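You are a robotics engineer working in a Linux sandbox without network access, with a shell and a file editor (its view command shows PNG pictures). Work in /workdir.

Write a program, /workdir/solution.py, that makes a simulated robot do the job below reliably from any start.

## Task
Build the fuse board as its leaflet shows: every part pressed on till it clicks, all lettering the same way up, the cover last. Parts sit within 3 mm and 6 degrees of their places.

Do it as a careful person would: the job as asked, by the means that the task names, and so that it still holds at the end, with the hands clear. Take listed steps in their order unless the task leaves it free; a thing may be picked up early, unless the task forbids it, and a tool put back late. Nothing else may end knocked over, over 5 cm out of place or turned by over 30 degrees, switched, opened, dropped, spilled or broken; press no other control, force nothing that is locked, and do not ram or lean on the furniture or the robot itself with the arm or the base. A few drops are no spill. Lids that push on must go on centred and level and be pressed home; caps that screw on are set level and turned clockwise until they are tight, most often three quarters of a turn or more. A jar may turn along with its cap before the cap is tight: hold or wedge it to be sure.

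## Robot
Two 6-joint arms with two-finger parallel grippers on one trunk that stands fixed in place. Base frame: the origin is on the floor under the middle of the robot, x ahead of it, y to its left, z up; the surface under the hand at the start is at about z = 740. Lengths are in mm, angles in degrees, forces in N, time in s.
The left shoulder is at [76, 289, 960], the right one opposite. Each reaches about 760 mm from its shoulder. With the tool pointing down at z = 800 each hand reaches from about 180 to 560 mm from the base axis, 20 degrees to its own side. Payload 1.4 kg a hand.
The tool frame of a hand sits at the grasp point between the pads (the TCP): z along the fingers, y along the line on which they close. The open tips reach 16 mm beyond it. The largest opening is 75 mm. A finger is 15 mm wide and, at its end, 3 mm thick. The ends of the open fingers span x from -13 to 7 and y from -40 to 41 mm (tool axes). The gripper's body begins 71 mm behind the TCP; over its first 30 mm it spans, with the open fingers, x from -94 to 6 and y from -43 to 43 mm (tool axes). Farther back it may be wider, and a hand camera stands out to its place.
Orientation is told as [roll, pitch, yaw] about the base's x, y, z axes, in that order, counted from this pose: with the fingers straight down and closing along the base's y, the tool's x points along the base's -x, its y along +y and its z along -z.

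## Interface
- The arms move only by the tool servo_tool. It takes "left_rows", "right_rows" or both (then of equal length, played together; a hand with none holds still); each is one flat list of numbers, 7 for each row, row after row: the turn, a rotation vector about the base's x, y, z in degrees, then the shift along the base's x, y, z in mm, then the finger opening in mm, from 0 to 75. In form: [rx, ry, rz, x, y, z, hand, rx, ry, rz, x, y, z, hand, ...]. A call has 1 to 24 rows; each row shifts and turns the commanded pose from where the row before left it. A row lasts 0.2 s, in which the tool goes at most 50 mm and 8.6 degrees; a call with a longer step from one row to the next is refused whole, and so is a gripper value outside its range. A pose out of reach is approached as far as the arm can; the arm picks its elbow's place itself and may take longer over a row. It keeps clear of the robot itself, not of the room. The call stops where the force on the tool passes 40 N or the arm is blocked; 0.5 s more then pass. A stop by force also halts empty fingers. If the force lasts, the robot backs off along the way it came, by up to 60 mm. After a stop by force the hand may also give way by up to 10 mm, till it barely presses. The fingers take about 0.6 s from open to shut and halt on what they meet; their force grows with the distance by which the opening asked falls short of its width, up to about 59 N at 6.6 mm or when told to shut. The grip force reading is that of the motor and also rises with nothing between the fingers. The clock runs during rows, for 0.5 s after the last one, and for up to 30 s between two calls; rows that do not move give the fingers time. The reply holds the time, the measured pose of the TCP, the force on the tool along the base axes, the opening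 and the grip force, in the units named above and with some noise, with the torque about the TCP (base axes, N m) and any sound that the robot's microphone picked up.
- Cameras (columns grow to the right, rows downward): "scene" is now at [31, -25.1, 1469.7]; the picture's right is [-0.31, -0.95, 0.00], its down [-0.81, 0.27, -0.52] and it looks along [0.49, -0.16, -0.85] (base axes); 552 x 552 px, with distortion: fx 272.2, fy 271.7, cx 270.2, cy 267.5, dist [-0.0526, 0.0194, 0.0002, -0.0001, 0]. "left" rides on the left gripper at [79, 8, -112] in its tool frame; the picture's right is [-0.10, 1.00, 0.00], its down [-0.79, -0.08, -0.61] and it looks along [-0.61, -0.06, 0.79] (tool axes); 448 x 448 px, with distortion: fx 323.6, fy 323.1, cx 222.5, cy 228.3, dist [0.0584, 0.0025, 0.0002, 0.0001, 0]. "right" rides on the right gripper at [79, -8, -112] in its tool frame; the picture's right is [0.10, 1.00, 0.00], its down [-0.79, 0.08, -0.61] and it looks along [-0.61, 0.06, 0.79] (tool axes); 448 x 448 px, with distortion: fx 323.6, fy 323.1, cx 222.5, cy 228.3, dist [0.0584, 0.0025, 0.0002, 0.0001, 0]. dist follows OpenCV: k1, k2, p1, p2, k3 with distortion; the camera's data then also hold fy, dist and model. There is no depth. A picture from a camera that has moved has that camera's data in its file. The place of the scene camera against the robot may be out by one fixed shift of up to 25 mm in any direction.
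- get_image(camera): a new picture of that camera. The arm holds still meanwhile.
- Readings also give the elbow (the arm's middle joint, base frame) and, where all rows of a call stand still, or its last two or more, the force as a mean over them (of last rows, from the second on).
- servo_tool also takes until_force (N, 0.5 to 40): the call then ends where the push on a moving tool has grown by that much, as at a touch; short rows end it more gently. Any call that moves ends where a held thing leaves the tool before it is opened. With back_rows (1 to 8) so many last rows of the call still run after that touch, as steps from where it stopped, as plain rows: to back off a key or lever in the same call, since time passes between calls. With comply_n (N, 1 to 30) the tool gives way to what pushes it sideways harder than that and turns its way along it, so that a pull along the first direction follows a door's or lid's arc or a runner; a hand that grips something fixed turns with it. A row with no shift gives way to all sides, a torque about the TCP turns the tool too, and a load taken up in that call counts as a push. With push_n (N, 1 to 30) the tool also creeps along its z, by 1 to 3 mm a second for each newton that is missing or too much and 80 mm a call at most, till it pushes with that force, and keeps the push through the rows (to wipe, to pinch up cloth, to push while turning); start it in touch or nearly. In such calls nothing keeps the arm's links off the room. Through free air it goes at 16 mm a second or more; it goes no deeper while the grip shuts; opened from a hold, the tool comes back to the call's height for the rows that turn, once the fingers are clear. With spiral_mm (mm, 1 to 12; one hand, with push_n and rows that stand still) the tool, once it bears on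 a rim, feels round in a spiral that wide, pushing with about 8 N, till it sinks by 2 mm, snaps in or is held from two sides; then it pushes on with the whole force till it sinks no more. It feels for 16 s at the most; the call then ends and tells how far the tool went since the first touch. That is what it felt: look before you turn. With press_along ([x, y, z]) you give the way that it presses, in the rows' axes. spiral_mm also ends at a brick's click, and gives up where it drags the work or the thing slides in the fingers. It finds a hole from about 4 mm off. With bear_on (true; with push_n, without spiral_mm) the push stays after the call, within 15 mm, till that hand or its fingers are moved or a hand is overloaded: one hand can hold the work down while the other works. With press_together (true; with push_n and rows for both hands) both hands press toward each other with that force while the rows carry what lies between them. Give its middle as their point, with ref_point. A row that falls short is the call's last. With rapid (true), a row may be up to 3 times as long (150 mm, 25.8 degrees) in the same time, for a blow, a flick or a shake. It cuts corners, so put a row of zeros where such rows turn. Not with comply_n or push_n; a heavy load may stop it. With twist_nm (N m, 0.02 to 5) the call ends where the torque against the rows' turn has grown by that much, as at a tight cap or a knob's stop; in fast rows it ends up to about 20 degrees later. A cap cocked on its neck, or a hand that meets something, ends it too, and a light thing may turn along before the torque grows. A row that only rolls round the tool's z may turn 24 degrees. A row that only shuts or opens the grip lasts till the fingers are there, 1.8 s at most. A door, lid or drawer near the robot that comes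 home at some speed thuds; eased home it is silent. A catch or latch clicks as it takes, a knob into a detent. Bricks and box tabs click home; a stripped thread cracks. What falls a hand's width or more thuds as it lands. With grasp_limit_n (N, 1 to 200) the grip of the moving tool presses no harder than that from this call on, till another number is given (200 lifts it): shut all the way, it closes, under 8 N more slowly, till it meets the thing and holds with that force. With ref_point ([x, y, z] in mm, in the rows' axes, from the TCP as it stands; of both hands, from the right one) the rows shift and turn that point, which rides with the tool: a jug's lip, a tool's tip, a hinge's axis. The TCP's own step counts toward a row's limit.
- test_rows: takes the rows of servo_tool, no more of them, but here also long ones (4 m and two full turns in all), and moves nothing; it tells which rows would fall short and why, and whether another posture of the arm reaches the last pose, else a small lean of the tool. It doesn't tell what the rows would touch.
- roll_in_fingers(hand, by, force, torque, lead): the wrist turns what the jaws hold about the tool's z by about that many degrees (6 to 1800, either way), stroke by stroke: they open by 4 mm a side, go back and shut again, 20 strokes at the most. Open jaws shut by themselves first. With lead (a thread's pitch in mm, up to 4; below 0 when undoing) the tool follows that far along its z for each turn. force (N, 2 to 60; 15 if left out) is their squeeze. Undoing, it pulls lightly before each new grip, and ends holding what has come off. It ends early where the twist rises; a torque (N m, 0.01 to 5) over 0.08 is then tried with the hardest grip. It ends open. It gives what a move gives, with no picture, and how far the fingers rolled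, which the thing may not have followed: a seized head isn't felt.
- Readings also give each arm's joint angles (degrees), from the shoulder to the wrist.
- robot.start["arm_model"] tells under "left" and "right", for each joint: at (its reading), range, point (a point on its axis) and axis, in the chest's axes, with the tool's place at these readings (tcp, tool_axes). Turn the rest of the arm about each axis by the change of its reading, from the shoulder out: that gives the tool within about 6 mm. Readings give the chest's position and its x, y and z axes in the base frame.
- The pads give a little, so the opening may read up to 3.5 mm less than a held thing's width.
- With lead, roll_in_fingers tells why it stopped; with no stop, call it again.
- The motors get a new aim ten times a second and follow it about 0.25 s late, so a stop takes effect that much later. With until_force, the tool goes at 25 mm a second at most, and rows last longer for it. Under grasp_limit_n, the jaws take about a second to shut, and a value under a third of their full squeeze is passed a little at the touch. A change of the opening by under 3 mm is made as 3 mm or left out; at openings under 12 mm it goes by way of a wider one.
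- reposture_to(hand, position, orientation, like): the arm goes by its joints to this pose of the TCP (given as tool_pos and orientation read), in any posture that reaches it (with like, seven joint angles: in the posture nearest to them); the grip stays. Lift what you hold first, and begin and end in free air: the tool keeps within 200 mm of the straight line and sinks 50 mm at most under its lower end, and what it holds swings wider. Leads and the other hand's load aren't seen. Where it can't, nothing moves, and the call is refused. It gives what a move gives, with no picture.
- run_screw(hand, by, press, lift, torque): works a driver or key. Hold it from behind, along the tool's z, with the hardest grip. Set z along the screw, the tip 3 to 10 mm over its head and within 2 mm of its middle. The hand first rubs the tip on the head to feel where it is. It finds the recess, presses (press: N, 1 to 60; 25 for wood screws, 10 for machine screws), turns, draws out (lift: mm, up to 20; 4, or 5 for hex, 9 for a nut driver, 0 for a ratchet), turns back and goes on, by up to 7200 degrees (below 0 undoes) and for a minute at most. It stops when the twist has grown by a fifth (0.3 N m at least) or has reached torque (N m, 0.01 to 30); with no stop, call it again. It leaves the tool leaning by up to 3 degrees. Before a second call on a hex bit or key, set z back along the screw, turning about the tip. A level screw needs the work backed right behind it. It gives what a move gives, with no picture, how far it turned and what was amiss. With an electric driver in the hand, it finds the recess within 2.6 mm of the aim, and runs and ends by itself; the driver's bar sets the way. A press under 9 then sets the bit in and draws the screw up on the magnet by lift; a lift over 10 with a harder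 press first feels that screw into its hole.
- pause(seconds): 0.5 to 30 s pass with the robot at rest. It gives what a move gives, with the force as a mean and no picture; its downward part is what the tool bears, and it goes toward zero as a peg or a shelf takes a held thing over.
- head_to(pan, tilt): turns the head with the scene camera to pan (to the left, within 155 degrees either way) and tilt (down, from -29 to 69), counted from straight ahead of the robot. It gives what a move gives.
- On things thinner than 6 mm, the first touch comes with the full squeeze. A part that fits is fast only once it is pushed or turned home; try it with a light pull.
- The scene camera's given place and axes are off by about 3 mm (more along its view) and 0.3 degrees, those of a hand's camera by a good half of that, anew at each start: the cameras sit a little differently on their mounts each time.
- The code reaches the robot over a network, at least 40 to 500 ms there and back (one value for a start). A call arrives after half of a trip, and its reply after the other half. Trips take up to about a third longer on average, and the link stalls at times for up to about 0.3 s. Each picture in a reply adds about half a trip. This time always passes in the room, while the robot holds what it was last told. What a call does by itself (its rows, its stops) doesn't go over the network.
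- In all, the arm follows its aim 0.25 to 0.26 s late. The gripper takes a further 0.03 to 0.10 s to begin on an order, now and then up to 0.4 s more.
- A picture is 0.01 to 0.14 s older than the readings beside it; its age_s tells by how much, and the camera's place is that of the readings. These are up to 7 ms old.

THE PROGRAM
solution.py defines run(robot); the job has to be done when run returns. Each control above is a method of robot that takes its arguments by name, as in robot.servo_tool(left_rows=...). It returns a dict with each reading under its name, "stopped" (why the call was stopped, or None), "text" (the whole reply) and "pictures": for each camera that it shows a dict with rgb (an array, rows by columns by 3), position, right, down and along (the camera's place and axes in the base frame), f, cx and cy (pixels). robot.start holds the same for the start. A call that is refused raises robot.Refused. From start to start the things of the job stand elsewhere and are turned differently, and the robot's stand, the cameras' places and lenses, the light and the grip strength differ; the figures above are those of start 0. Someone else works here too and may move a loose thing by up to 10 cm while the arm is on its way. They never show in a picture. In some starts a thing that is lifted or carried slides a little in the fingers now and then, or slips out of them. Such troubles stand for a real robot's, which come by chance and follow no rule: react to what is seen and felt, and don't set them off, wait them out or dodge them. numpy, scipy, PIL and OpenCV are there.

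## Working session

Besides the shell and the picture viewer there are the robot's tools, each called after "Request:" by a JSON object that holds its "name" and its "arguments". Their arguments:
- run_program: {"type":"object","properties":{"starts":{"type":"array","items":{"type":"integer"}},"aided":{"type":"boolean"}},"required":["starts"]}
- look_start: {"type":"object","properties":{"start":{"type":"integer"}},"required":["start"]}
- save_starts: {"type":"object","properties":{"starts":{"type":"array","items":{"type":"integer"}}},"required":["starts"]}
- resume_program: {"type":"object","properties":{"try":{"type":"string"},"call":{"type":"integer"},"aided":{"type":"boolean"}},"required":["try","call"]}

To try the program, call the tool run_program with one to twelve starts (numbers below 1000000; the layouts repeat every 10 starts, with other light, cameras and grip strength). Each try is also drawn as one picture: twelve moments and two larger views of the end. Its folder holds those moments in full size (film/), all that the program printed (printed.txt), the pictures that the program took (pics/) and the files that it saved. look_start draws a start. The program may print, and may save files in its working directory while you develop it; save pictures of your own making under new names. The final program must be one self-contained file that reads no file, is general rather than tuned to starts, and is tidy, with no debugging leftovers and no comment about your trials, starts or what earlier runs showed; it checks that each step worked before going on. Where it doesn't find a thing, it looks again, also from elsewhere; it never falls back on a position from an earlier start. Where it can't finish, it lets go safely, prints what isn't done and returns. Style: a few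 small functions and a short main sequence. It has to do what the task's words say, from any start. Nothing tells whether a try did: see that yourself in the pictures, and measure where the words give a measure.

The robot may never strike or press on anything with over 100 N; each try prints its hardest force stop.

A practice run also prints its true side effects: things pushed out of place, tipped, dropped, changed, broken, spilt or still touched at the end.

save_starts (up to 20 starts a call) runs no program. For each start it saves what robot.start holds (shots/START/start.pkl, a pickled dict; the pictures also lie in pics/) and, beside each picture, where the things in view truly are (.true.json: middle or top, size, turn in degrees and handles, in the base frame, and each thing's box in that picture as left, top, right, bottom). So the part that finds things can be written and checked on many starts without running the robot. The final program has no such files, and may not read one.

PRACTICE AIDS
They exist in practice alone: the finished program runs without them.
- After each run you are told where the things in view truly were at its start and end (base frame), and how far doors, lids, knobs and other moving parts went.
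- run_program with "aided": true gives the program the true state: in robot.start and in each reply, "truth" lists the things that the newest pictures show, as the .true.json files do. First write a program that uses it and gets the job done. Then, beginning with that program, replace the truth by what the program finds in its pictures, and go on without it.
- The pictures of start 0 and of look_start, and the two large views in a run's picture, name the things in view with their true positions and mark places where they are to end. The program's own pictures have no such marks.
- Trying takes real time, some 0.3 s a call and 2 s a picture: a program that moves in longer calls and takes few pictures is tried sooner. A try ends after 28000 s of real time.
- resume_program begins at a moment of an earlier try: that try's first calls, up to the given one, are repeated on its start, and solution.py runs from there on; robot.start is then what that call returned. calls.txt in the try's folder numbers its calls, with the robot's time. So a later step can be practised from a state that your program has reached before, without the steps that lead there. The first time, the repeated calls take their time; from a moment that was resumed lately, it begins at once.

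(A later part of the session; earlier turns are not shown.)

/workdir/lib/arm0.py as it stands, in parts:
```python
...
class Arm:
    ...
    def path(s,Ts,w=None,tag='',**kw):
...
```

```bash
cd /workdir; cat lib/vis.py lib/dbg.py mont.py crop.py
```

```text
import numpy as np, cv2, itertools
from kin import *
TABLE=740.
# colours as (log brightness, greenness, warmth)
COL=dict(table=(-.5,.16,.03),white=(0,0,.02),back=(-.7,0,-.03),rail=(-.55,.05,.15),black=(-1.8,0,0),grey=(-1.,0,-.03),
         yellow=(-.7,.45,.9),blue=(-.8,0,-.5),green=(-.9,.6,-.05),red=(-1.,-.5,.6),brass=(-.5,.25,.6))
CW=np.array([1,3.,1.5],np.float32)
def put(T,P): return P@T[:3,:3].T+T[:3,3]
def unit(v): return v/np.maximum(np.linalg.norm(v,axis=-1,keepdims=True),1e-9)
class Shape:
    def __init__(s,boxes,step):
        s.lo=np.array([[min(b[0]),min(b[1]),min(b[2])] for b in boxes],float)
        s.hi=np.array([[max(b[0]),max(b[1]),max(b[2])] for b in boxes],float)
        s.col=np.array([COL[b[3]] for b in boxes])
        P=[];D=[];B=[];S=[]
        for i,(lo,hi) in enumerate(zip(s.lo,s.hi)):
            for a in range(3):
                if hi[a]-lo[a]<4:continue
                n=max(1,int((hi[a]-lo[a])/step))
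                b,c=(a+1)%3,(a+2)%3
                for sb,sc in itertools.product((0,1),(0,1)):
                    if (sb==0 and hi[b]-lo[b]<.5) or (sc==0 and hi[c]-lo[c]<.5):continue
                    p=np.zeros((n,3));p[:,a]=lo[a]+1+(hi[a]-lo[a]-2)*(np.arange(n)+.5)/n
                    p[:,b]=(lo,hi)[sb][b];p[:,c]=(lo,hi)[sc][c]
                    sd=np.zeros(3);sd[b]=2*sb-1;sd[c]=2*sc-1
                    P.append(p);D+=[np.eye(3)[a]]*n;B+=[i]*n;S+=[sd]*n
        P=np.vstack(P);D=np.array(D)
        keep=~((P[:,None]>s.lo+.3)&(P[:,None]<s.hi-.3)).all(2).any(1)
        s.P,s.D,s.B,s.S=P[keep],D[keep],np.array(B)[keep],np.array(S)[keep]
        s.mid=(s.lo.min(0)+s.hi.max(0))/2
    def cast(s,T,rays,shrink=0):
        """rays from the origin of the frame in which the shape has pose T"""
        o=-T[:3,:3].T@T[:3,3];d=rays@T[:3,:3];d=1/np.where(abs(d)<1e-9,1e-9,d)
        d=d.T.astype(np.float32)[:,:,None]
        a=(s.lo+shrink-o).T.astype(np.float32)[:,None]*d;b=(s.hi-shrink-o).T.astype(np.float32)[:,None]*d
        near=np.minimum(a,b);t=near.max(0)
        t[(t>np.maximum(a,b).min(0))|(t<0)]=np.inf
        k=t.argmin(1);i=np.arange(len(rays));ax=near[:,i,k].argmax(0)
        n=T[:3,:3].T[ax]*-np.sign(d[ax,i,0])[:,None]
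        return t[i,k],s.col[k],n
def sym(a): return (-a,a)
def mirror(b,axis):
    c=list(b);c[axis]=(-b[axis][0],-b[axis][1]);return [b,tuple(c)]
def back_boxes(p):
    return [(sym(109),sym(81),(0,p['floor']),'back'),
      *mirror(((p['inx'],109),sym(81),(0,p['ledge']),'back'),0),*mirror((sym(109),(p['iny'],81),(0,p['ledge']),'back'),1),
      *mirror(((p['lx0'],p['lx1']),sym(p['ly1']),(p['ledge'],p['lip']),'back'),0),*mirror((sym(p['lx1']),(p['ly0'],p['ly1']),(p['ledge'],p['lip']),'back'),1),
      *mirror(((p['sx0'],p['sx1']),sym(p['sy']),(p['floor'],24),'back'),0),
      (sym(p['sx0']),sym(p['ry0']),(p['floor'],p['rz0']),'rail'),
      *mirror((sym(p['sx0']),(p['ry0'],p['ry1']),(p['floor'],p['rz']),'rail'),1),
      (sym(p['tx']),(p['ty0'],p['ty1']),(p['floor'],p['floor']+.2),'white'),
      *[b for x in (-p['hx'],p['hx']) for b in [
        ((x-p['hl']-p['ht'],x+p['hl']+p['ht']),(p['hy']+k*p['hw'],p['hy']+k*(p['hw']+p['ht'])),(p['floor'],p['hz']),'back') for k in(-1,1)]+[
        ((x+k*p['hl'],x+k*(p['hl']+p['ht'])),(p['hy']-p['hw']-p['ht'],p['hy']+p['hw']+p['ht']),(p['floor'],p['hz']),'back') for k in(-1,1)]]]
BACK=dict(floor=3.5,inx=101.5,iny=73.6,ledge=12,lx0=102.6,lx1=105.2,ly0=74.6,ly1=77.2,lip=17,sx0=91,sx1=100,sy=19.8,ry0=12.5,ry1=17.5,rz0=4.4,rz=10.8,tx=90,ty0=-63,ty1=-46,hx=44,hl=29,hw=7,ht=2,hy=59,hz=8.3)
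def module_boxes(p,w,col,band):
    x=w/2
    return [(sym(x),sym(41),(p['foot'],p['sh']),'white'),*mirror((sym(x),(p['gap'],41),(0,p['foot']),'white'),1),
      (sym(x-p['ni']),sym(p['ny']),(p['sh'],p['top']),'white'),
      (sym(x-p['bi']),(p['by0'],p['by1']),(p['top'],p['bz']),col),(sym(x-p['li']),(p['ly0'],p['ly1']),(p['bz'],76),col),
      (sym(x-p['si']),(p['sy0'],p['sy1']),(p['top'],p['top']+.2),band)]
MOD=dict(foot=5,sh=44,gap=18,ni=0,ny=22.5,top=66,bi=2.7,by0=-15.5,by1=-3.6,bz=69,li=3,ly0=-17.6,ly1=-12.7,si=2.6,sy0=14.2,sy1=20.2)
def bar_boxes(p,col):
    return [(sym(28),sym(6),(0,p['h']),col),(sym(p['x']),sym(p['y']),(p['h'],p['top']),'brass')]
BAR=dict(h=20,x=26,y=4,top=27)
def cover_boxes(p):
    return [*mirror((sym(109),(p['wy'],81),(p['h']-p['t'],p['h']),'white'),1),*mirror(((p['wx'],109),sym(81),(p['h']-p['t'],p['h']),'white'),0),
      *mirror((sym(109),(78.5,81),(0,p['h']),'white'),1),*mirror(((106.5,109),sym(81),(0,p['h']),'white'),0),
      *mirror((sym(p['rx']),(p['ry0'],p['ry1']),(p['h'],63),'grey'),1),*mirror(((p['ex0'],p['ex1']),sym(p['ey']),(p['h'],63),'grey'),0)]
COVER=dict(h=47,t=2.5,wy=23.2,wx=90.4,rx=29.2,ry0=50.5,ry1=55.6,ex0=99.6,ex1=104.6,ey=21.3)
FINGER=np.array([[(x,y,z) for z,xs,ys in part for x in xs for y in ys] for part in (
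   [(17,(-6,6),(0,3)),(-8,(-22,6),(0,7))],[(-8,(-22,6),(0,7)),(-66,(-62,6),(1,30))])],float)
class View:
    def __init__(s,pic,tool=None,width=75):
        s.K=np.array([[pic['f'],0,pic['cx']],[0,pic.get('fy',pic['f']),pic['cy']],[0,0,1]])
        h,w=pic['rgb'].shape[:2];s.size=np.array([w,h])
        mx,my=cv2.initUndistortRectifyMap(s.K,np.array(pic.get('dist',np.zeros(5)),float),None,s.K,(w,h),cv2.CV_32F)
        s.rgb=cv2.remap(np.ascontiguousarray(pic['rgb']),mx,my,cv2.INTER_CUBIC,borderMode=cv2.BORDER_REPLICATE)
        s.free=((mx>3)&(mx<w-4)&(my>3)&(my<h-4)).astype(np.uint8)
        u,_,vt=np.linalg.svd(np.column_stack([pic['right'],pic['down'],pic['along']]))
        s.T=pose(pic['position'],u@vt);s.tool=tool
        if tool is not None:
            s.free[325:]=0
            for k,part in itertools.product((-1,1),FINGER):
                uv=s.pix(put(inv(s.T)@tool,(part+(0,width/2,0))*(1,k,1)))
                cv2.fillConvexPoly(s.free,cv2.convexHull(np.int32(uv.round())),0)
        s.free=cv2.erode(s.free,np.ones((7,7),np.uint8))
        r,g,b=cv2.split(np.log(s.rgb.astype(np.float32)+10))
        s.F=cv2.merge([.3*r+.5*g+.2*b,g-(r+b)/2,(r-b)/2]);s.cache={}
    def pix(s,C): return C[...,:2]/C[...,2:]*s.K[[0,1],[0,1]]+s.K[:2,2]
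    def rays(s,uv): return unit(np.concatenate([(uv-s.K[:2,2])/s.K[[0,1],[0,1]],np.ones(uv.shape[:-1]+(1,))],-1))
    def seen(s,uv):
        i=np.clip(uv.round(),0,s.size-1).astype(int);return s.free[i[...,1],i[...,0]]>0
    def grad(s,blur):
        if blur not in s.cache:
            F=np.dstack([cv2.GaussianBlur(s.F[...,0],(0,0),blur),cv2.GaussianBlur(s.F[...,1:],(0,0),max(blur,1.2))])*CW
            s.cache[blur]=[cv2.Sobel(F,-1,*d,scale=max(blur,1)/8)*s.free[...,None] for d in((1,0),(0,1))]
        return s.cache[blur]
    def edges(s,shape,T,others=(),most=600,ground=True):
        """visible edge points of shape at T (base frame)"""
        W=inv(s.T);A=W@T;up=W[:3,2]
        C=put(A,shape.P);uv=s.pix(C)
        i=np.flatnonzero((C[:,2]>30)&s.seen(uv))
        dist=np.linalg.norm(C[i],axis=1)
        things=[(shape,A)]+[(o,W@U) for o,U in others]
        for o,U in things:
            ok=o.cast(U,unit(C[i]),.05)[0]>dist-.6;i=i[ok];dist=dist[ok]
        d=s.pix(C[i]+shape.D[i]@A[:3,:3].T)-uv[i];long=np.linalg.norm(d,axis=1);long=np.minimum(1,long/(np.median(long) if len(i) else 1));d=unit(d);n=np.column_stack([-d[:,1],d[:,0]])
        rays=s.rays(np.vstack([uv[i]+.3*n,uv[i]-.3*n]))
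        t=np.full(len(rays),np.inf);col=np.tile(COL['table'],(len(rays),1));nz=np.ones(len(rays));nrm=np.zeros((len(rays),3))
        for o,U in things:
            t1,c1,n1=o.cast(U,rays);k=t1<t
            t[k]=t1[k];col[k]=c1[k];nrm[k]=n1[k];nz[k]=n1[k]@up
        lit=col+np.outer(-.6*(1-np.clip(nz,0,1)),(1,0,0))
        m=len(i);step=(lit[:m]-lit[m:])*CW;hit=np.isfinite(t)
        outline=hit[:m]!=hit[m:]
        bend=(np.abs(nrm[:m]-nrm[m:]).sum(1)>.5)|(np.abs(np.minimum(t[:m],1e4)-np.minimum(t[m:],1e4))>4)
        sure=(abs(step[:,0])>.45)&~outline
        if not ground: step[outline]=0
        step[:,0]=np.where(sure,step[:,0],np.where(outline,.4,.3*bend+abs(step[:,0])))
        w=np.linalg.norm(step,axis=1)
        k=np.flatnonzero((w>.15)&(hit[:m]|hit[m:]))
        if len(k)>most:k=k[np.linspace(0,len(k)-1,most).astype(int)]
        return dict(i=i[k],P=shape.P[i[k]],n=n[k],step=unit(step[k]).astype(np.float32),sure=sure[k],w=np.minimum(w[k],.6)/.6*long[k])
    def answer(s,E,uv,blur,soft=.035):
        """how well the picture's gradient at uv (points, tries, 2) agrees with the edges E"""
        uv=uv.astype(np.float32)
        gx,gy=(cv2.remap(g,uv,None,cv2.INTER_LINEAR) for g in s.grad(blur))
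        n=E['n'].astype(np.float32)
        g=gx*n[:,0,None,None]+gy*n[:,1,None,None]
        g[~E['sure'],:,0]=abs(g[~E['sure'],:,0])
        raw=np.einsum('ijk,ik->ij',g,E['step'])
        return raw/np.sqrt(np.einsum('ijk,ijk->ij',gx,gx)+np.einsum('ijk,ijk->ij',gy,gy)+soft**2),raw
    def project(s,T,P): return s.pix(put(inv(s.T)@T,P))
def nudge(T,x,about):
    R=rot(x[3:]);return pose(about-R@about+x[:3],R)@T
def measure(v,E,T,reach,blur):
    uv=v.project(T,E['P']);t=np.arange(-reach,reach+.01,.5)
    a,raw=v.answer(E,uv[:,None]+t[:,None]*E['n'][:,None],blur)
    peak=(raw[:,1:-1]>=raw[:,:-2])&(raw[:,1:-1]>raw[:,2:])
    val=np.where(peak,(a*np.clip(raw/.08,0,2)**.3)[:,1:-1]*np.exp(-.5*(t[1:-1]/reach)**2),0)
    k=val.argmax(1)+1;i=np.arange(len(k))
    l,c,r=raw[i,k-1],raw[i,k],raw[i,k+1]
    off=t[k]+.25*np.clip((l-r)/np.minimum(l-2*c+r,-1e-6),-1,1)
    return uv+off[:,None]*E['n'],np.where(val.max(1)>.25,np.clip(a[i,k],0,1)**2,0)*E['w']
def refine(v,shape,T,prior,sigma,others=(),stages=((5,1.5),(3,1.),(2,.7),(2,.7)),ground=True):
    c=put(prior,shape.mid);info=np.eye(6)
    for reach,blur in stages:
        E=v.edges(shape,T,others,ground=ground)
        if len(E['P'])<12:return T,0.,None
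        goal,w=measure(v,E,T,reach,blur)
        for _ in range(4):
            res=lambda U:((v.project(U,E['P'])-goal)*E['n']).sum(1)
            r=res(T);m=put(T,shape.mid)
            J=np.column_stack([(res(nudge(T,e*.01,m))-r)/.01 for e in np.eye(6)])
            W=w/(1+(r/(.25*reach))**2)**2*min(1,80/len(r))*2
            d=np.r_[m-c,rotvec(T[:3,:3]@prior[:3,:3].T)]
            info=J.T@(J*W[:,None])+np.diag(1/np.square(sigma))
            T=nudge(T,-np.linalg.solve(info,J.T@(W*r)+d/np.square(sigma)),m)
    a=v.answer(E,v.project(T,E['P'])[:,None],1.)[0][:,0]
    return T,float(a@E['w']/(E['w'].sum()+5)),np.linalg.inv(info)
def sweep(v,shape,T,span,others=(),turns=(-4,0,4),scales=(.96,1,1.04),keep=3,ground=True):
    """poses near T, found by sliding the outline over the picture"""
    out=[];c=put(T,shape.mid);eye=v.T[:3,3]
    g=np.arange(-span,span+1,2.);grid=np.stack(np.meshgrid(g,g),-1).reshape(-1,2)
    E=v.edges(shape,T,others,most=160,ground=ground)
    if len(E['P'])<12:return []
    for turn,k in itertools.product(turns,scales):
        U=nudge(T,np.r_[(c-eye)*(k-1),0,0,turn],c)
        sc=E['w']@v.answer(E,v.project(U,E['P'])[:,None]+grid,1.5)[0]/E['w'].sum()
        img=sc.reshape(len(g),-1).astype(np.float32)
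        tops=np.flatnonzero((img>=cv2.dilate(img,np.ones((5,5)))).ravel())
        for j in tops[np.argsort(-sc[tops])[:2]]:
            uv=v.project(U,shape.mid);a,b=v.rays(np.array([uv,uv+grid[j]]))@v.T[:3,:3].T
            out.append((sc[j],grid[j],nudge(U,np.r_[0,0,0,np.degrees(np.cross(a,b))],eye)))
    out.sort(key=lambda o:-o[0]);best=[]
    for o in out:
        if all(np.abs(o[1]-b[1]).max()>3 for b in best):best.append(o)
    return [b[2] for b in best[:keep]]
def fit(v,shape,T,span=36,sigma=(20,20,12,4,4,8),others=(),ground=True,**kw):
    res=[refine(v,shape,U,T,sigma,others,ground=ground) for U in sweep(v,shape,T,span,others,ground=ground,**kw)]
    return max(res,key=lambda r:r[1],default=(T,0.,None))

def resting(shape,x,y,yaw,lie=None):
    R=rot((0,0,yaw))@(np.eye(3) if lie is None else rot(lie))
    z=min((np.vstack([shape.lo,shape.hi])@R.T)[:,2])
    c=R@shape.mid
    return pose((x-c[0],y-c[1],TABLE-z),R)
from vis import *
import pickle
np.set_printoptions(precision=2,suppress=True,linewidth=170)
def views(run,tag=None):
    L=pickle.load(open(f'runs/{run}/log.pkl','rb'));out=[]
    for e in L:
        if 'pic' in e and (tag is None or e['tag']==tag):
            if e['cam']=='scene':v=View(e['pic'])
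            else:v=View(e['pic'],readT(e['r'],e['cam']),e['r'][e['cam']+'_width'])
            v.e=e;out.append(v)
    return out
def draw(v,items,k=2,crop=False,mask=True,text=''):
    im=(255*(v.rgb[...,::-1]/255.)**.75).astype(np.uint8)
    im=cv2.resize(im,None,fx=k,fy=k,interpolation=cv2.INTER_CUBIC)
    if mask:
        cs,_=cv2.findContours(cv2.resize(v.free,None,fx=k,fy=k,interpolation=cv2.INTER_NEAREST),cv2.RETR_LIST,cv2.CHAIN_APPROX_NONE);cv2.drawContours(im,cs,-1,(255,128,0),1)
    pts=[]
    for it in items:
        sh,T=it[:2];E=v.edges(sh,T,most=3000)
        uv=(v.project(T,E['P'])+.5)*k-.5;pts.append(uv)
        for p,su in zip(uv,E['sure']):cv2.circle(im,tuple(np.int32(p*16)),10,it[2] if len(it)>2 else (0,0,255) if su else (255,0,255),-1,cv2.LINE_AA,4)
    if crop:
        p=np.vstack(pts);c=(p.min(0)+p.max(0))/2 if len(p) else v.size*k/2
        im=cv2.getRectSubPix(im,(crop,crop) if np.isscalar(crop) else crop,(float(int(c[0])),float(int(c[1]))))
    if v.tool is not None: im=im[::-1,::-1].copy()
    cv2.putText(im,text,(3,14),0,.5,(0,255,255),1)
    return im
def sheet(ims,cols,name='m.png'):
    H=max(i.shape[0] for i in ims);W=max(i.shape[1] for i in ims)
    ims=[cv2.copyMakeBorder(i,0,H-i.shape[0],0,W-i.shape[1],0) for i in ims]
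    while len(ims)%cols: ims.append(np.zeros_like(ims[0]))
    cv2.imwrite(name,np.vstack([np.hstack(ims[i:i+cols]) for i in range(0,len(ims),cols)]))
def flat(x,y,yaw): return pose((x,y,TABLE),rot((0,0,yaw)))
import cv2,sys,numpy as np
def mont(files,out,cols=3,scale=1.0,rot=True,label=True):
    ims=[]
    for f in files:
        im=cv2.imread(f)
        if rot and 'scene' not in f: im=im[::-1,::-1].copy()
        im=cv2.resize(im,(int(448*scale),int(448*scale)),interpolation=cv2.INTER_CUBIC)
        if label: cv2.putText(im,f.split('/')[-1][:-4],(3,14),0,0.5,(0,255,255),1)
        ims.append(im)
    while len(ims)%cols: ims.append(np.zeros_like(ims[0]))
    cv2.imwrite(out,np.vstack([np.hstack(ims[i:i+cols]) for i in range(0,len(ims),cols)]))
if __name__=='__main__':
    mont(sys.argv[4:],'m.png',int(sys.argv[1]),float(sys.argv[2]),int(sys.argv[3]))
import cv2,sys,numpy as np
# usage: crop.py scale cols file x0 y0 w h [file x0 y0 w h ...]  (coords in the upright picture)
k=float(sys.argv[1]);cols=int(sys.argv[2]);a=sys.argv[3:];ims=[]
for i in range(0,len(a),5):
    im=cv2.imread(a[i]); 
    if 'scene' not in a[i]: im=im[::-1,::-1]
    x,y,w,h=map(int,a[i+1:i+5]);im=im[y:y+h,x:x+w].astype(float)
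    im=(255*(im/np.percentile(im,99.7)).clip(0,1)**0.8).astype(np.uint8)
    ims.append(cv2.resize(im,None,fx=k,fy=k,interpolation=cv2.INTER_CUBIC))
H=max(i.shape[0] for i in ims);W=max(i.shape[1] for i in ims)
ims=[cv2.copyMakeBorder(i,0,H-i.shape[0],0,W-i.shape[1],0) for i in ims]
while len(ims)%cols: ims.append(np.zeros_like(ims[0]))
cv2.imwrite('m.png',np.vstack([np.hstack(ims[i:i+cols]) for i in range(0,len(ims),cols)]))
```

```bash
cd /workdir; cat runs/009_start4/printed.txt | cut -c1-260 | head -120; ls runs/009_start4 runs/009_start4/pics
```

```text
part 0.6881815525661907
P [350.1   35.06 737.7 ] [ -1.12   0.44 -56.56]
part 0.677778187073853
P [353.43  34.41 737.55] [ -1.08   0.36 -56.94]
part 0.6432104159391853
P [351.73  36.2  737.53] [ -1.12   0.77 -56.87]
grasp err [-2.08 -0.7   0.9 ] [ 0.1  -0.07  0.33]
time: 16.0
left_tool_pos: [248.5, 421.3, 1006.5]
left_orientation: [0.1, -1.2, 30.1]
left_ft_force: [0.3, 0.2, -3.5]
left_mean force: [0.16, -0.68, -3.29]
left_wrist_torque: [0.1, -0.08, -0.06]
left_width: 75.0
left_grip_force: 0.1
left_joint angles: [-32.3, -1.8, 0.0, 100.1, 80.4, 90.1, -2.2]
left_elbow: [69.9, 306.0, 1224.1]
right_tool_pos: [352.4, 39.2, 802.5]
right_orientation: [1.1, -0.2, 122.7]
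right_ft_force: [0.9, -1.3, 5.4]
right_mean force: [0.75, -0.99, 4.85]
right_wrist_torque: [-0.09, 0.21, 0.05]
right_width: 44.4
right_grip_force: 50.6
right_joint angles: [54.3, 51.8, 0.0, 70.6, 58.6, 89.4, -68.5]
right_elbow: [193.0, -115.0, 1123.0]
right joints allow a turn about the tool's z of: [190.0, -50.0]
chest position: [-0.1, 0.1, 959.9]
chest axes: [[1.0, 0.0, 0.0], [0.0, 1.0, 0.0], [0.0, 0.0, 1.0]]
head pan, tilt: [-24.0, 63.6]
held 0.6963866491010245
H [ 1.1  -1.03  2.08] [ 0.1  -0.4  -0.09]
back 0.4817192473838075 [0.28 0.55 0.43 0.4  0.61 0.16]
B [ 366.12 -142.86  735.37] [ -1.36  -0.32 -96.32]
held 0.3614321924820836 [0.31 0.57 0.99 0.35 0.58 0.5 ]
H [ 0.47 -1.15  2.61] [ 0.56 -1.25  0.09]
rel [-3.29 -1.34 40.52] [ 0.42 -0.09  3.52]
back 0.4701130214304242 [0.25 0.42 0.33 0.32 0.53 0.15]
B [ 368.06 -142.77  735.35] [ -2.2   -0.27 -96.52]
held 0.4109751173258655 [0.52 0.63 1.09 0.33 0.83 0.5 ]
H [-0.5  -2.38  1.08] [ 0.82 -0.17 -0.39]
rel [-3.2  -2.51 19.08] [ 1.03  1.84 -0.26]
back 0.5038674771127161 [0.23 0.43 0.31 0.29 0.46 0.14]
B [ 367.28 -144.44  735.75] [ -2.37  -0.76 -96.34]
held 0.4711750842754647 [0.28 0.49 0.89 0.27 0.65 0.39]
H [-0.62 -0.04  0.44] [ 2.34 -0.4  -1.01]
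rel [-0.52  0.68  7.26] [ 0.65  0.1  -0.46]
0 [ 0.94 -1.83  1.54] [-0.42 -0.13  0.35] [-5.  -1.2  1.1] [-0.09, -0.09, -0.04] [-0.28  1.23 -0.79  0.28 -0.65 -0.41] None []
   seen rel 0.50 0.46 [ 0.88 -1.28  1.56] [-0.74 -0.67  0.51]
   H [-0.74  0.46  0.33] [ 1.97 -0.34 -0.96]
1 [ 1.06 -1.79 -0.16] [-0.52 -0.13  0.25] [-4.  -1.9  0.5] [-0.09, 0.06, -0.07] [-0.21  1.31 -0.58 -0.09 -0.59 -0.44] None []
2 [ 1.01 -1.58 -0.95] [-0.52 -0.13  0.25] [-2.7 -1.3  2.8] [-0.06, 0.04, -0.02] [-0.2   1.55 -0.39 -0.52 -0.59 -0.42] None []
3 [ 0.99 -1.37 -1.16] [-0.42 -0.13  0.25] [-4.9 -1.4  5.8] [-0.03, -0.06, -0.02] [-0.22  1.94 -0.28 -0.94 -0.65 -0.44] None []
4 [ 0.98 -1.27 -1.26] [-0.42 -0.13  0.25] [-3.5 -0.2  6.6] [0.04, -0.04, 0.05] [-0.21  2.29 -0.08 -1.49 -0.65 -0.44] None []
5 [ 0.97 -1.26 -1.36] [-0.42 -0.13  0.25] [-4.3 -0.9  7.3] [0.08, -0.12, -0.02] [-0.21  2.66  0.1  -2.03 -0.65 -0.44] None []
   seen rel 0.53 0.38 [ 1.22 -1.77 -1.  ] [-0.19 -0.78  0.12]
   H [-0.9  -0.07  0.23] [ 2.6  -0.38 -1.28]
6 [ 0.97 -1.38 -1.45] [-0.52 -0.13  0.25] [-4.8 -1.3 10. ] [0.05, -0.15, 0.0] [-0.18  2.96  0.36 -2.69 -0.59 -0.41] None []
7 [ 0.85 -1.19 -1.54] [-0.52 -0.13  0.25] [-6.1 -1.5 11.6] [0.16, -0.16, 0.04] [-0.18  3.3   0.59 -3.25 -0.59 -0.41] None []
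8 [ 0.84 -1.19 -1.64] [-0.52 -0.13  0.25] [-5.6 -1.7 12.1] [0.15, -0.15, 0.01] [-0.18  3.68  0.74 -3.78 -0.59 -0.41] None []
9 [ 0.94 -1.17 -1.75] [-0.52 -0.13  0.25] [-5.3 -1.3 13.8] [0.22, -0.12, 0.04] [-0.17  4.08  0.87 -4.3  -0.59 -0.39] None []
10 [ 0.93 -1.17 -1.84] [-0.53 -0.13  0.15] [-4.7 -0.3 17.5] [0.22, -0.13, 0.01] [-0.16  4.46  1.02 -4.84 -0.59 -0.48] None []
   seen rel 0.52 0.38 [ 1.17 -1.87 -0.94] [-0.31 -0.69  0.18]
   H [-0.95 -0.22  0.19] [ 2.48 -0.36 -1.1 ]
11 [ 0.92 -1.17 -2.04] [-0.53 -0.13  0.15] [-6.  -2.1 18.9] [0.31, -0.17, 0.04] [-0.16  4.85  1.14 -5.34 -0.59 -0.48] None []
12 [ 0.64 -1.4  -2.24] [-0.53 -0.13  0.15] [-5.8 -1.5 20.2] [0.35, -0.18, 0.08] [-0.21  5.24  1.24 -5.84 -0.58 -0.54] None []
13 [ 0.64 -1.31 -2.33] [-0.52 -0.23  0.15] [-6.5 -1.2 22.5] [0.36, -0.28, 0.07] [-0.26  5.57  1.45 -6.44 -0.66 -0.59] None []
14 [ 0.55 -1.41 -2.43] [-0.52 -0.23  0.25] [-7.7 -1.8 23.8] [0.38, -0.3, 0.1] [-0.29  6.    1.53 -6.94 -0.67 -0.52] None []
15 [ 0.74 -1.2  -2.53] [-0.52 -0.33  0.24] [-7.8 -2.  25.7] [0.44, -0.31, 0.09] [-0.3   6.34  1.73 -7.53 -0.75 -0.53] None []
   seen rel 0.53 0.38 [ 1.17 -1.56 -0.95] [ 0.26 -0.86 -0.13]
   H [-0.73 -0.05  0.29] [ 3.07 -0.25 -1.5 ]
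16 [ 0.73 -1.21 -2.73] [-0.62 -0.34  0.24] [-7.8 -2.  27.9] [0.43, -0.36, 0.12] [-0.26  6.67  1.94 -8.15 -0.7  -0.5 ] None []
17 [ 1.37 -1.99 -4.23] [-0.92 -0.64  0.14] [-7.  -1.7 27.9] [0.44, -0.34, 0.18] [-0.29  6.66  2.26 -8.89 -0.77 -0.64] None []
18 [ 1.79 -2.56 -5.43] [-1.11 -0.74  0.14] [-6.7 -0.7 28.7] [0.44, -0.3, 0.13] [-0.26  6.86  2.38 -9.43 -0.74 -0.62] None []
19 [ 2.02 -2.74 -5.84] [-1.11 -0.85  0.23] [-6.7 -1.2 30.7] [0.44, -0.3, 0.12] [-0.31  7.26  2.4  -9.9  -0.83 -0.58] None []
20 [ 2.   -2.64 -5.94] [-1.11 -0.85  0.23] [-7.9 -1.1 32.2] [0.48, -0.39, 0.18] [ -0.3    7.68   2.48 -10.41  -0.83  -0.57] None []
   seen rel 0.29 0.35 [ 2.1  -2.59 -4.37] [-3.19 -0.92  0.29]
   H [-0.93 -0.46  0.3 ] [ 2.16 -0.21 -1.02]
21 [ 1.78 -2.47 -5.83] [-1.11 -0.84  0.13] [-9.4 -0.9 33.7] [0.54, -0.41, 0.14] [ -0.3    8.09   2.65 -10.98  -0.82  -0.67] None []
22 [ 1.78 -2.48 -5.92] [-1.12 -0.94  0.03] [-9.6 -1.2 35.1] [0.57, -0.42, 0.18] [ -0.34   8.46   2.79 -11.54  -0.89  -0.82] None []
23 [ 1.8  -2.47 -6.03] [-1.01 -1.04  0.03] [-8.9 -1.5 37.1] [0.54, -0.37, 0.12] [ -0.43   8.93   2.77 -11.97  -1.02  -0.91] None []
24 [ 1.79 -2.4  -6.01] [-1.12 -1.14 -0.07] [-10.6  -1.9  37.6] [0.56, -0.45, 0.16] [ -0.42   9.22   3.06 -12.69  -1.04  -1.01] None []
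STOPPED stopped in row 1 (right hand): the force on the tool passed its limit at 41 N (the readings are from after the stop); the commanded pose is now the measured one
25 [ 1.15 -0.28 -0.9 ] [-0.62 -1.03 -0.17] [-0.9 -0.1  4. ] [0.03, -0.1, 0.04] [ -0.45  10.36   3.41 -13.71  -1.23  -1.13] stopped in row 1 (right hand): the force on the tool passed its limit at 41 N (the readings are from after the stop); the commanded pose 
   seen rel 0.52 0.38 [ 1.23 -2.09 -0.58] [-1.59 -1.51  0.26]
   H [-0.89 -1.31  0.7 ] [ 1.63 -0.29 -0.65]
time: 61.1
left_tool_pos: [250.0, 422.7, 1009.4]
left_orientation: [0.1, -2.0, 30.3]
left_ft_force: [1.3, 0.4, -0.9]
left_wrist_torque: [0.02, 0.0, -0.01]
left_width: 75.0
left_grip_force: 0.1
left_joint angles: [-32.4, -2.0, 0.0, 99.5, 80.4, 90.1, -2.0]
left_elbow: [68.9, 305.9, 1224.0]
right_tool_pos: [368.7, -170.3, 807.0]
right_orientation: [3.9, 2.6, 84.5]
right_ft_force: [-0.9, -0.1, 4.0]
right_wrist_torque: [0.03, -0.1, 0.04]
right_width: 44.4
right_grip_force: 50.5
right_joint angles: [29.0, 33.3, 0.0, 103.1, 48.2, 90.0, -55.4]
right_elbow: [203.9, -220.0, 1181.1]
right joints allow a turn about the tool's z of: [180.0, -60.0]
chest position: [-0.0, -0.0, 960.0]
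chest axes: [[1.0, 0.0001, 0.0001], [-0.0001, 1.0, -0.0001], [-0.0001, 0.0001, 1.0]]
head pan, tilt: [-24.0, 63.6]
stops so far: 1, the hardest at 41 N
stopped in row 1 (right hand): the force on the tool passed its limit at 41 N (the readings are from after the stop); the commanded pose is now the measured one dict_keys(['stopped', 'text', 'time', 'left_tool_pos', 'left_orientation', 'left_ft_force', 'left_w
runs/009_start4:
calls.txt
film
film.png
log.pkl
pics
printed.txt
solution.py

runs/009_start4/pics:
000_left.json
000_left.png
000_right.json
000_right.png
000_scene.json
000_scene.png
004_right.json
004_right.png
006_right.json
006_right.png
009_right.json
009_right.png
014_right.json
014_right.png
017_right.json
017_right.png
020_right.json
020_right.png
022_right.json
022_right.png
026_right.json
026_right.png
033_right.json
033_right.png
040_right.json
040_right.png
047_right.json
047_right.png
054_right.json
054_right.png
061_right.json
061_right.png
066_right.json
066_right.png
067_scene.json
067_scene.png
```

```bash
cd /workdir; python3 - <<'E'
import cv2,numpy as np
ims=[]
for n in (26,47,54,61):
    im=cv2.imread(f'runs/009_start4/pics/{n:03d}_right.png')[::-1,::-1]
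    im=im[130:400,90:360]
    im=(255*(im/255.)**.7).astype(np.uint8)
    ims.append(cv2.resize(im,None,fx=2.4,fy=2.4,interpolation=cv2.INTER_CUBIC))
cv2.imwrite('m.png',np.vstack([np.hstack(ims[:2]),np.hstack(ims[2:])]))
E
python3 - <<'E'
import pickle,sys
sys.path.insert(0,'/workdir/lib')
L=pickle.load(open('/workdir/runs/009_start4/log.pkl','rb'))
for e in L:
    if e['tag']=='press' and 'qc' in e:
        t=e['r']['text'].split('\n')
        print(e['r']['time'],[l for l in t if not l.startswith(('left','right','chest','head','time'))],[ (o.get('name'),o) for o in e['r'].get('truth',[]) if 'black' in str(o)][:0])
print(L[-3]['r'].keys())
E
cat runs/009_start4/calls.txt | cut -c1-150 | sed -n 40,70p
```

```text
31.4 [] []
33.1 [] []
34.2 [] []
35.2 [] []
36.3 [] []
37.4 [] []
39.0 [] []
40.1 [] []
41.1 [] []
42.2 [] []
43.3 [] []
45.0 [] []
46.0 [] []
47.1 [] []
48.1 [] []
49.2 [] []
50.9 [] []
51.9 [] []
53.0 [] []
54.1 [] []
55.1 [] []
56.8 [] []
57.8 [] []
58.9 [] []
59.9 [] []
61.1 ['stops so far: 1, the hardest at 41 N', 'stopped in row 1 (right hand): the force on the tool passed its limit at 41 N (the readings are from after the stop); the commanded pose is now the measured one'] []
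dict_keys(['stopped', 'text', 'time', 'left_tool_pos', 'left_orientation', 'left_ft_force', 'left_wrist_torque', 'left_width', 'left_grip_force', 'left_joint angles', 'left_elbow', 'right_tool_pos', 'right_orientation', 'right_ft_force', 'right_wrist_torque', 'right_width', 'right_grip_force', 'right_joint angles', 'right_elbow', 'right hand out of reach, approached as far as the arm can', "right joints allow a turn about the tool's z of", 'chest position', 'chest axes', 'head pan, tilt', 'stops so far', 'truth'])
40 50.9 s servo_tool
41 51.9 s servo_tool
42 53.0 s servo_tool
43 54.1 s servo_tool
44 55.1 s servo_tool
45 55.4 s get_image
46 56.8 s servo_tool
47 57.8 s servo_tool
48 58.9 s servo_tool
49 59.9 s servo_tool
50 61.1 s servo_tool
51 61.4 s get_image
52 63.2 s servo_tool
53 64.4 s servo_tool
54 66.5 s servo_tool
55 66.9 s get_image
56 67.4 s get_image
```

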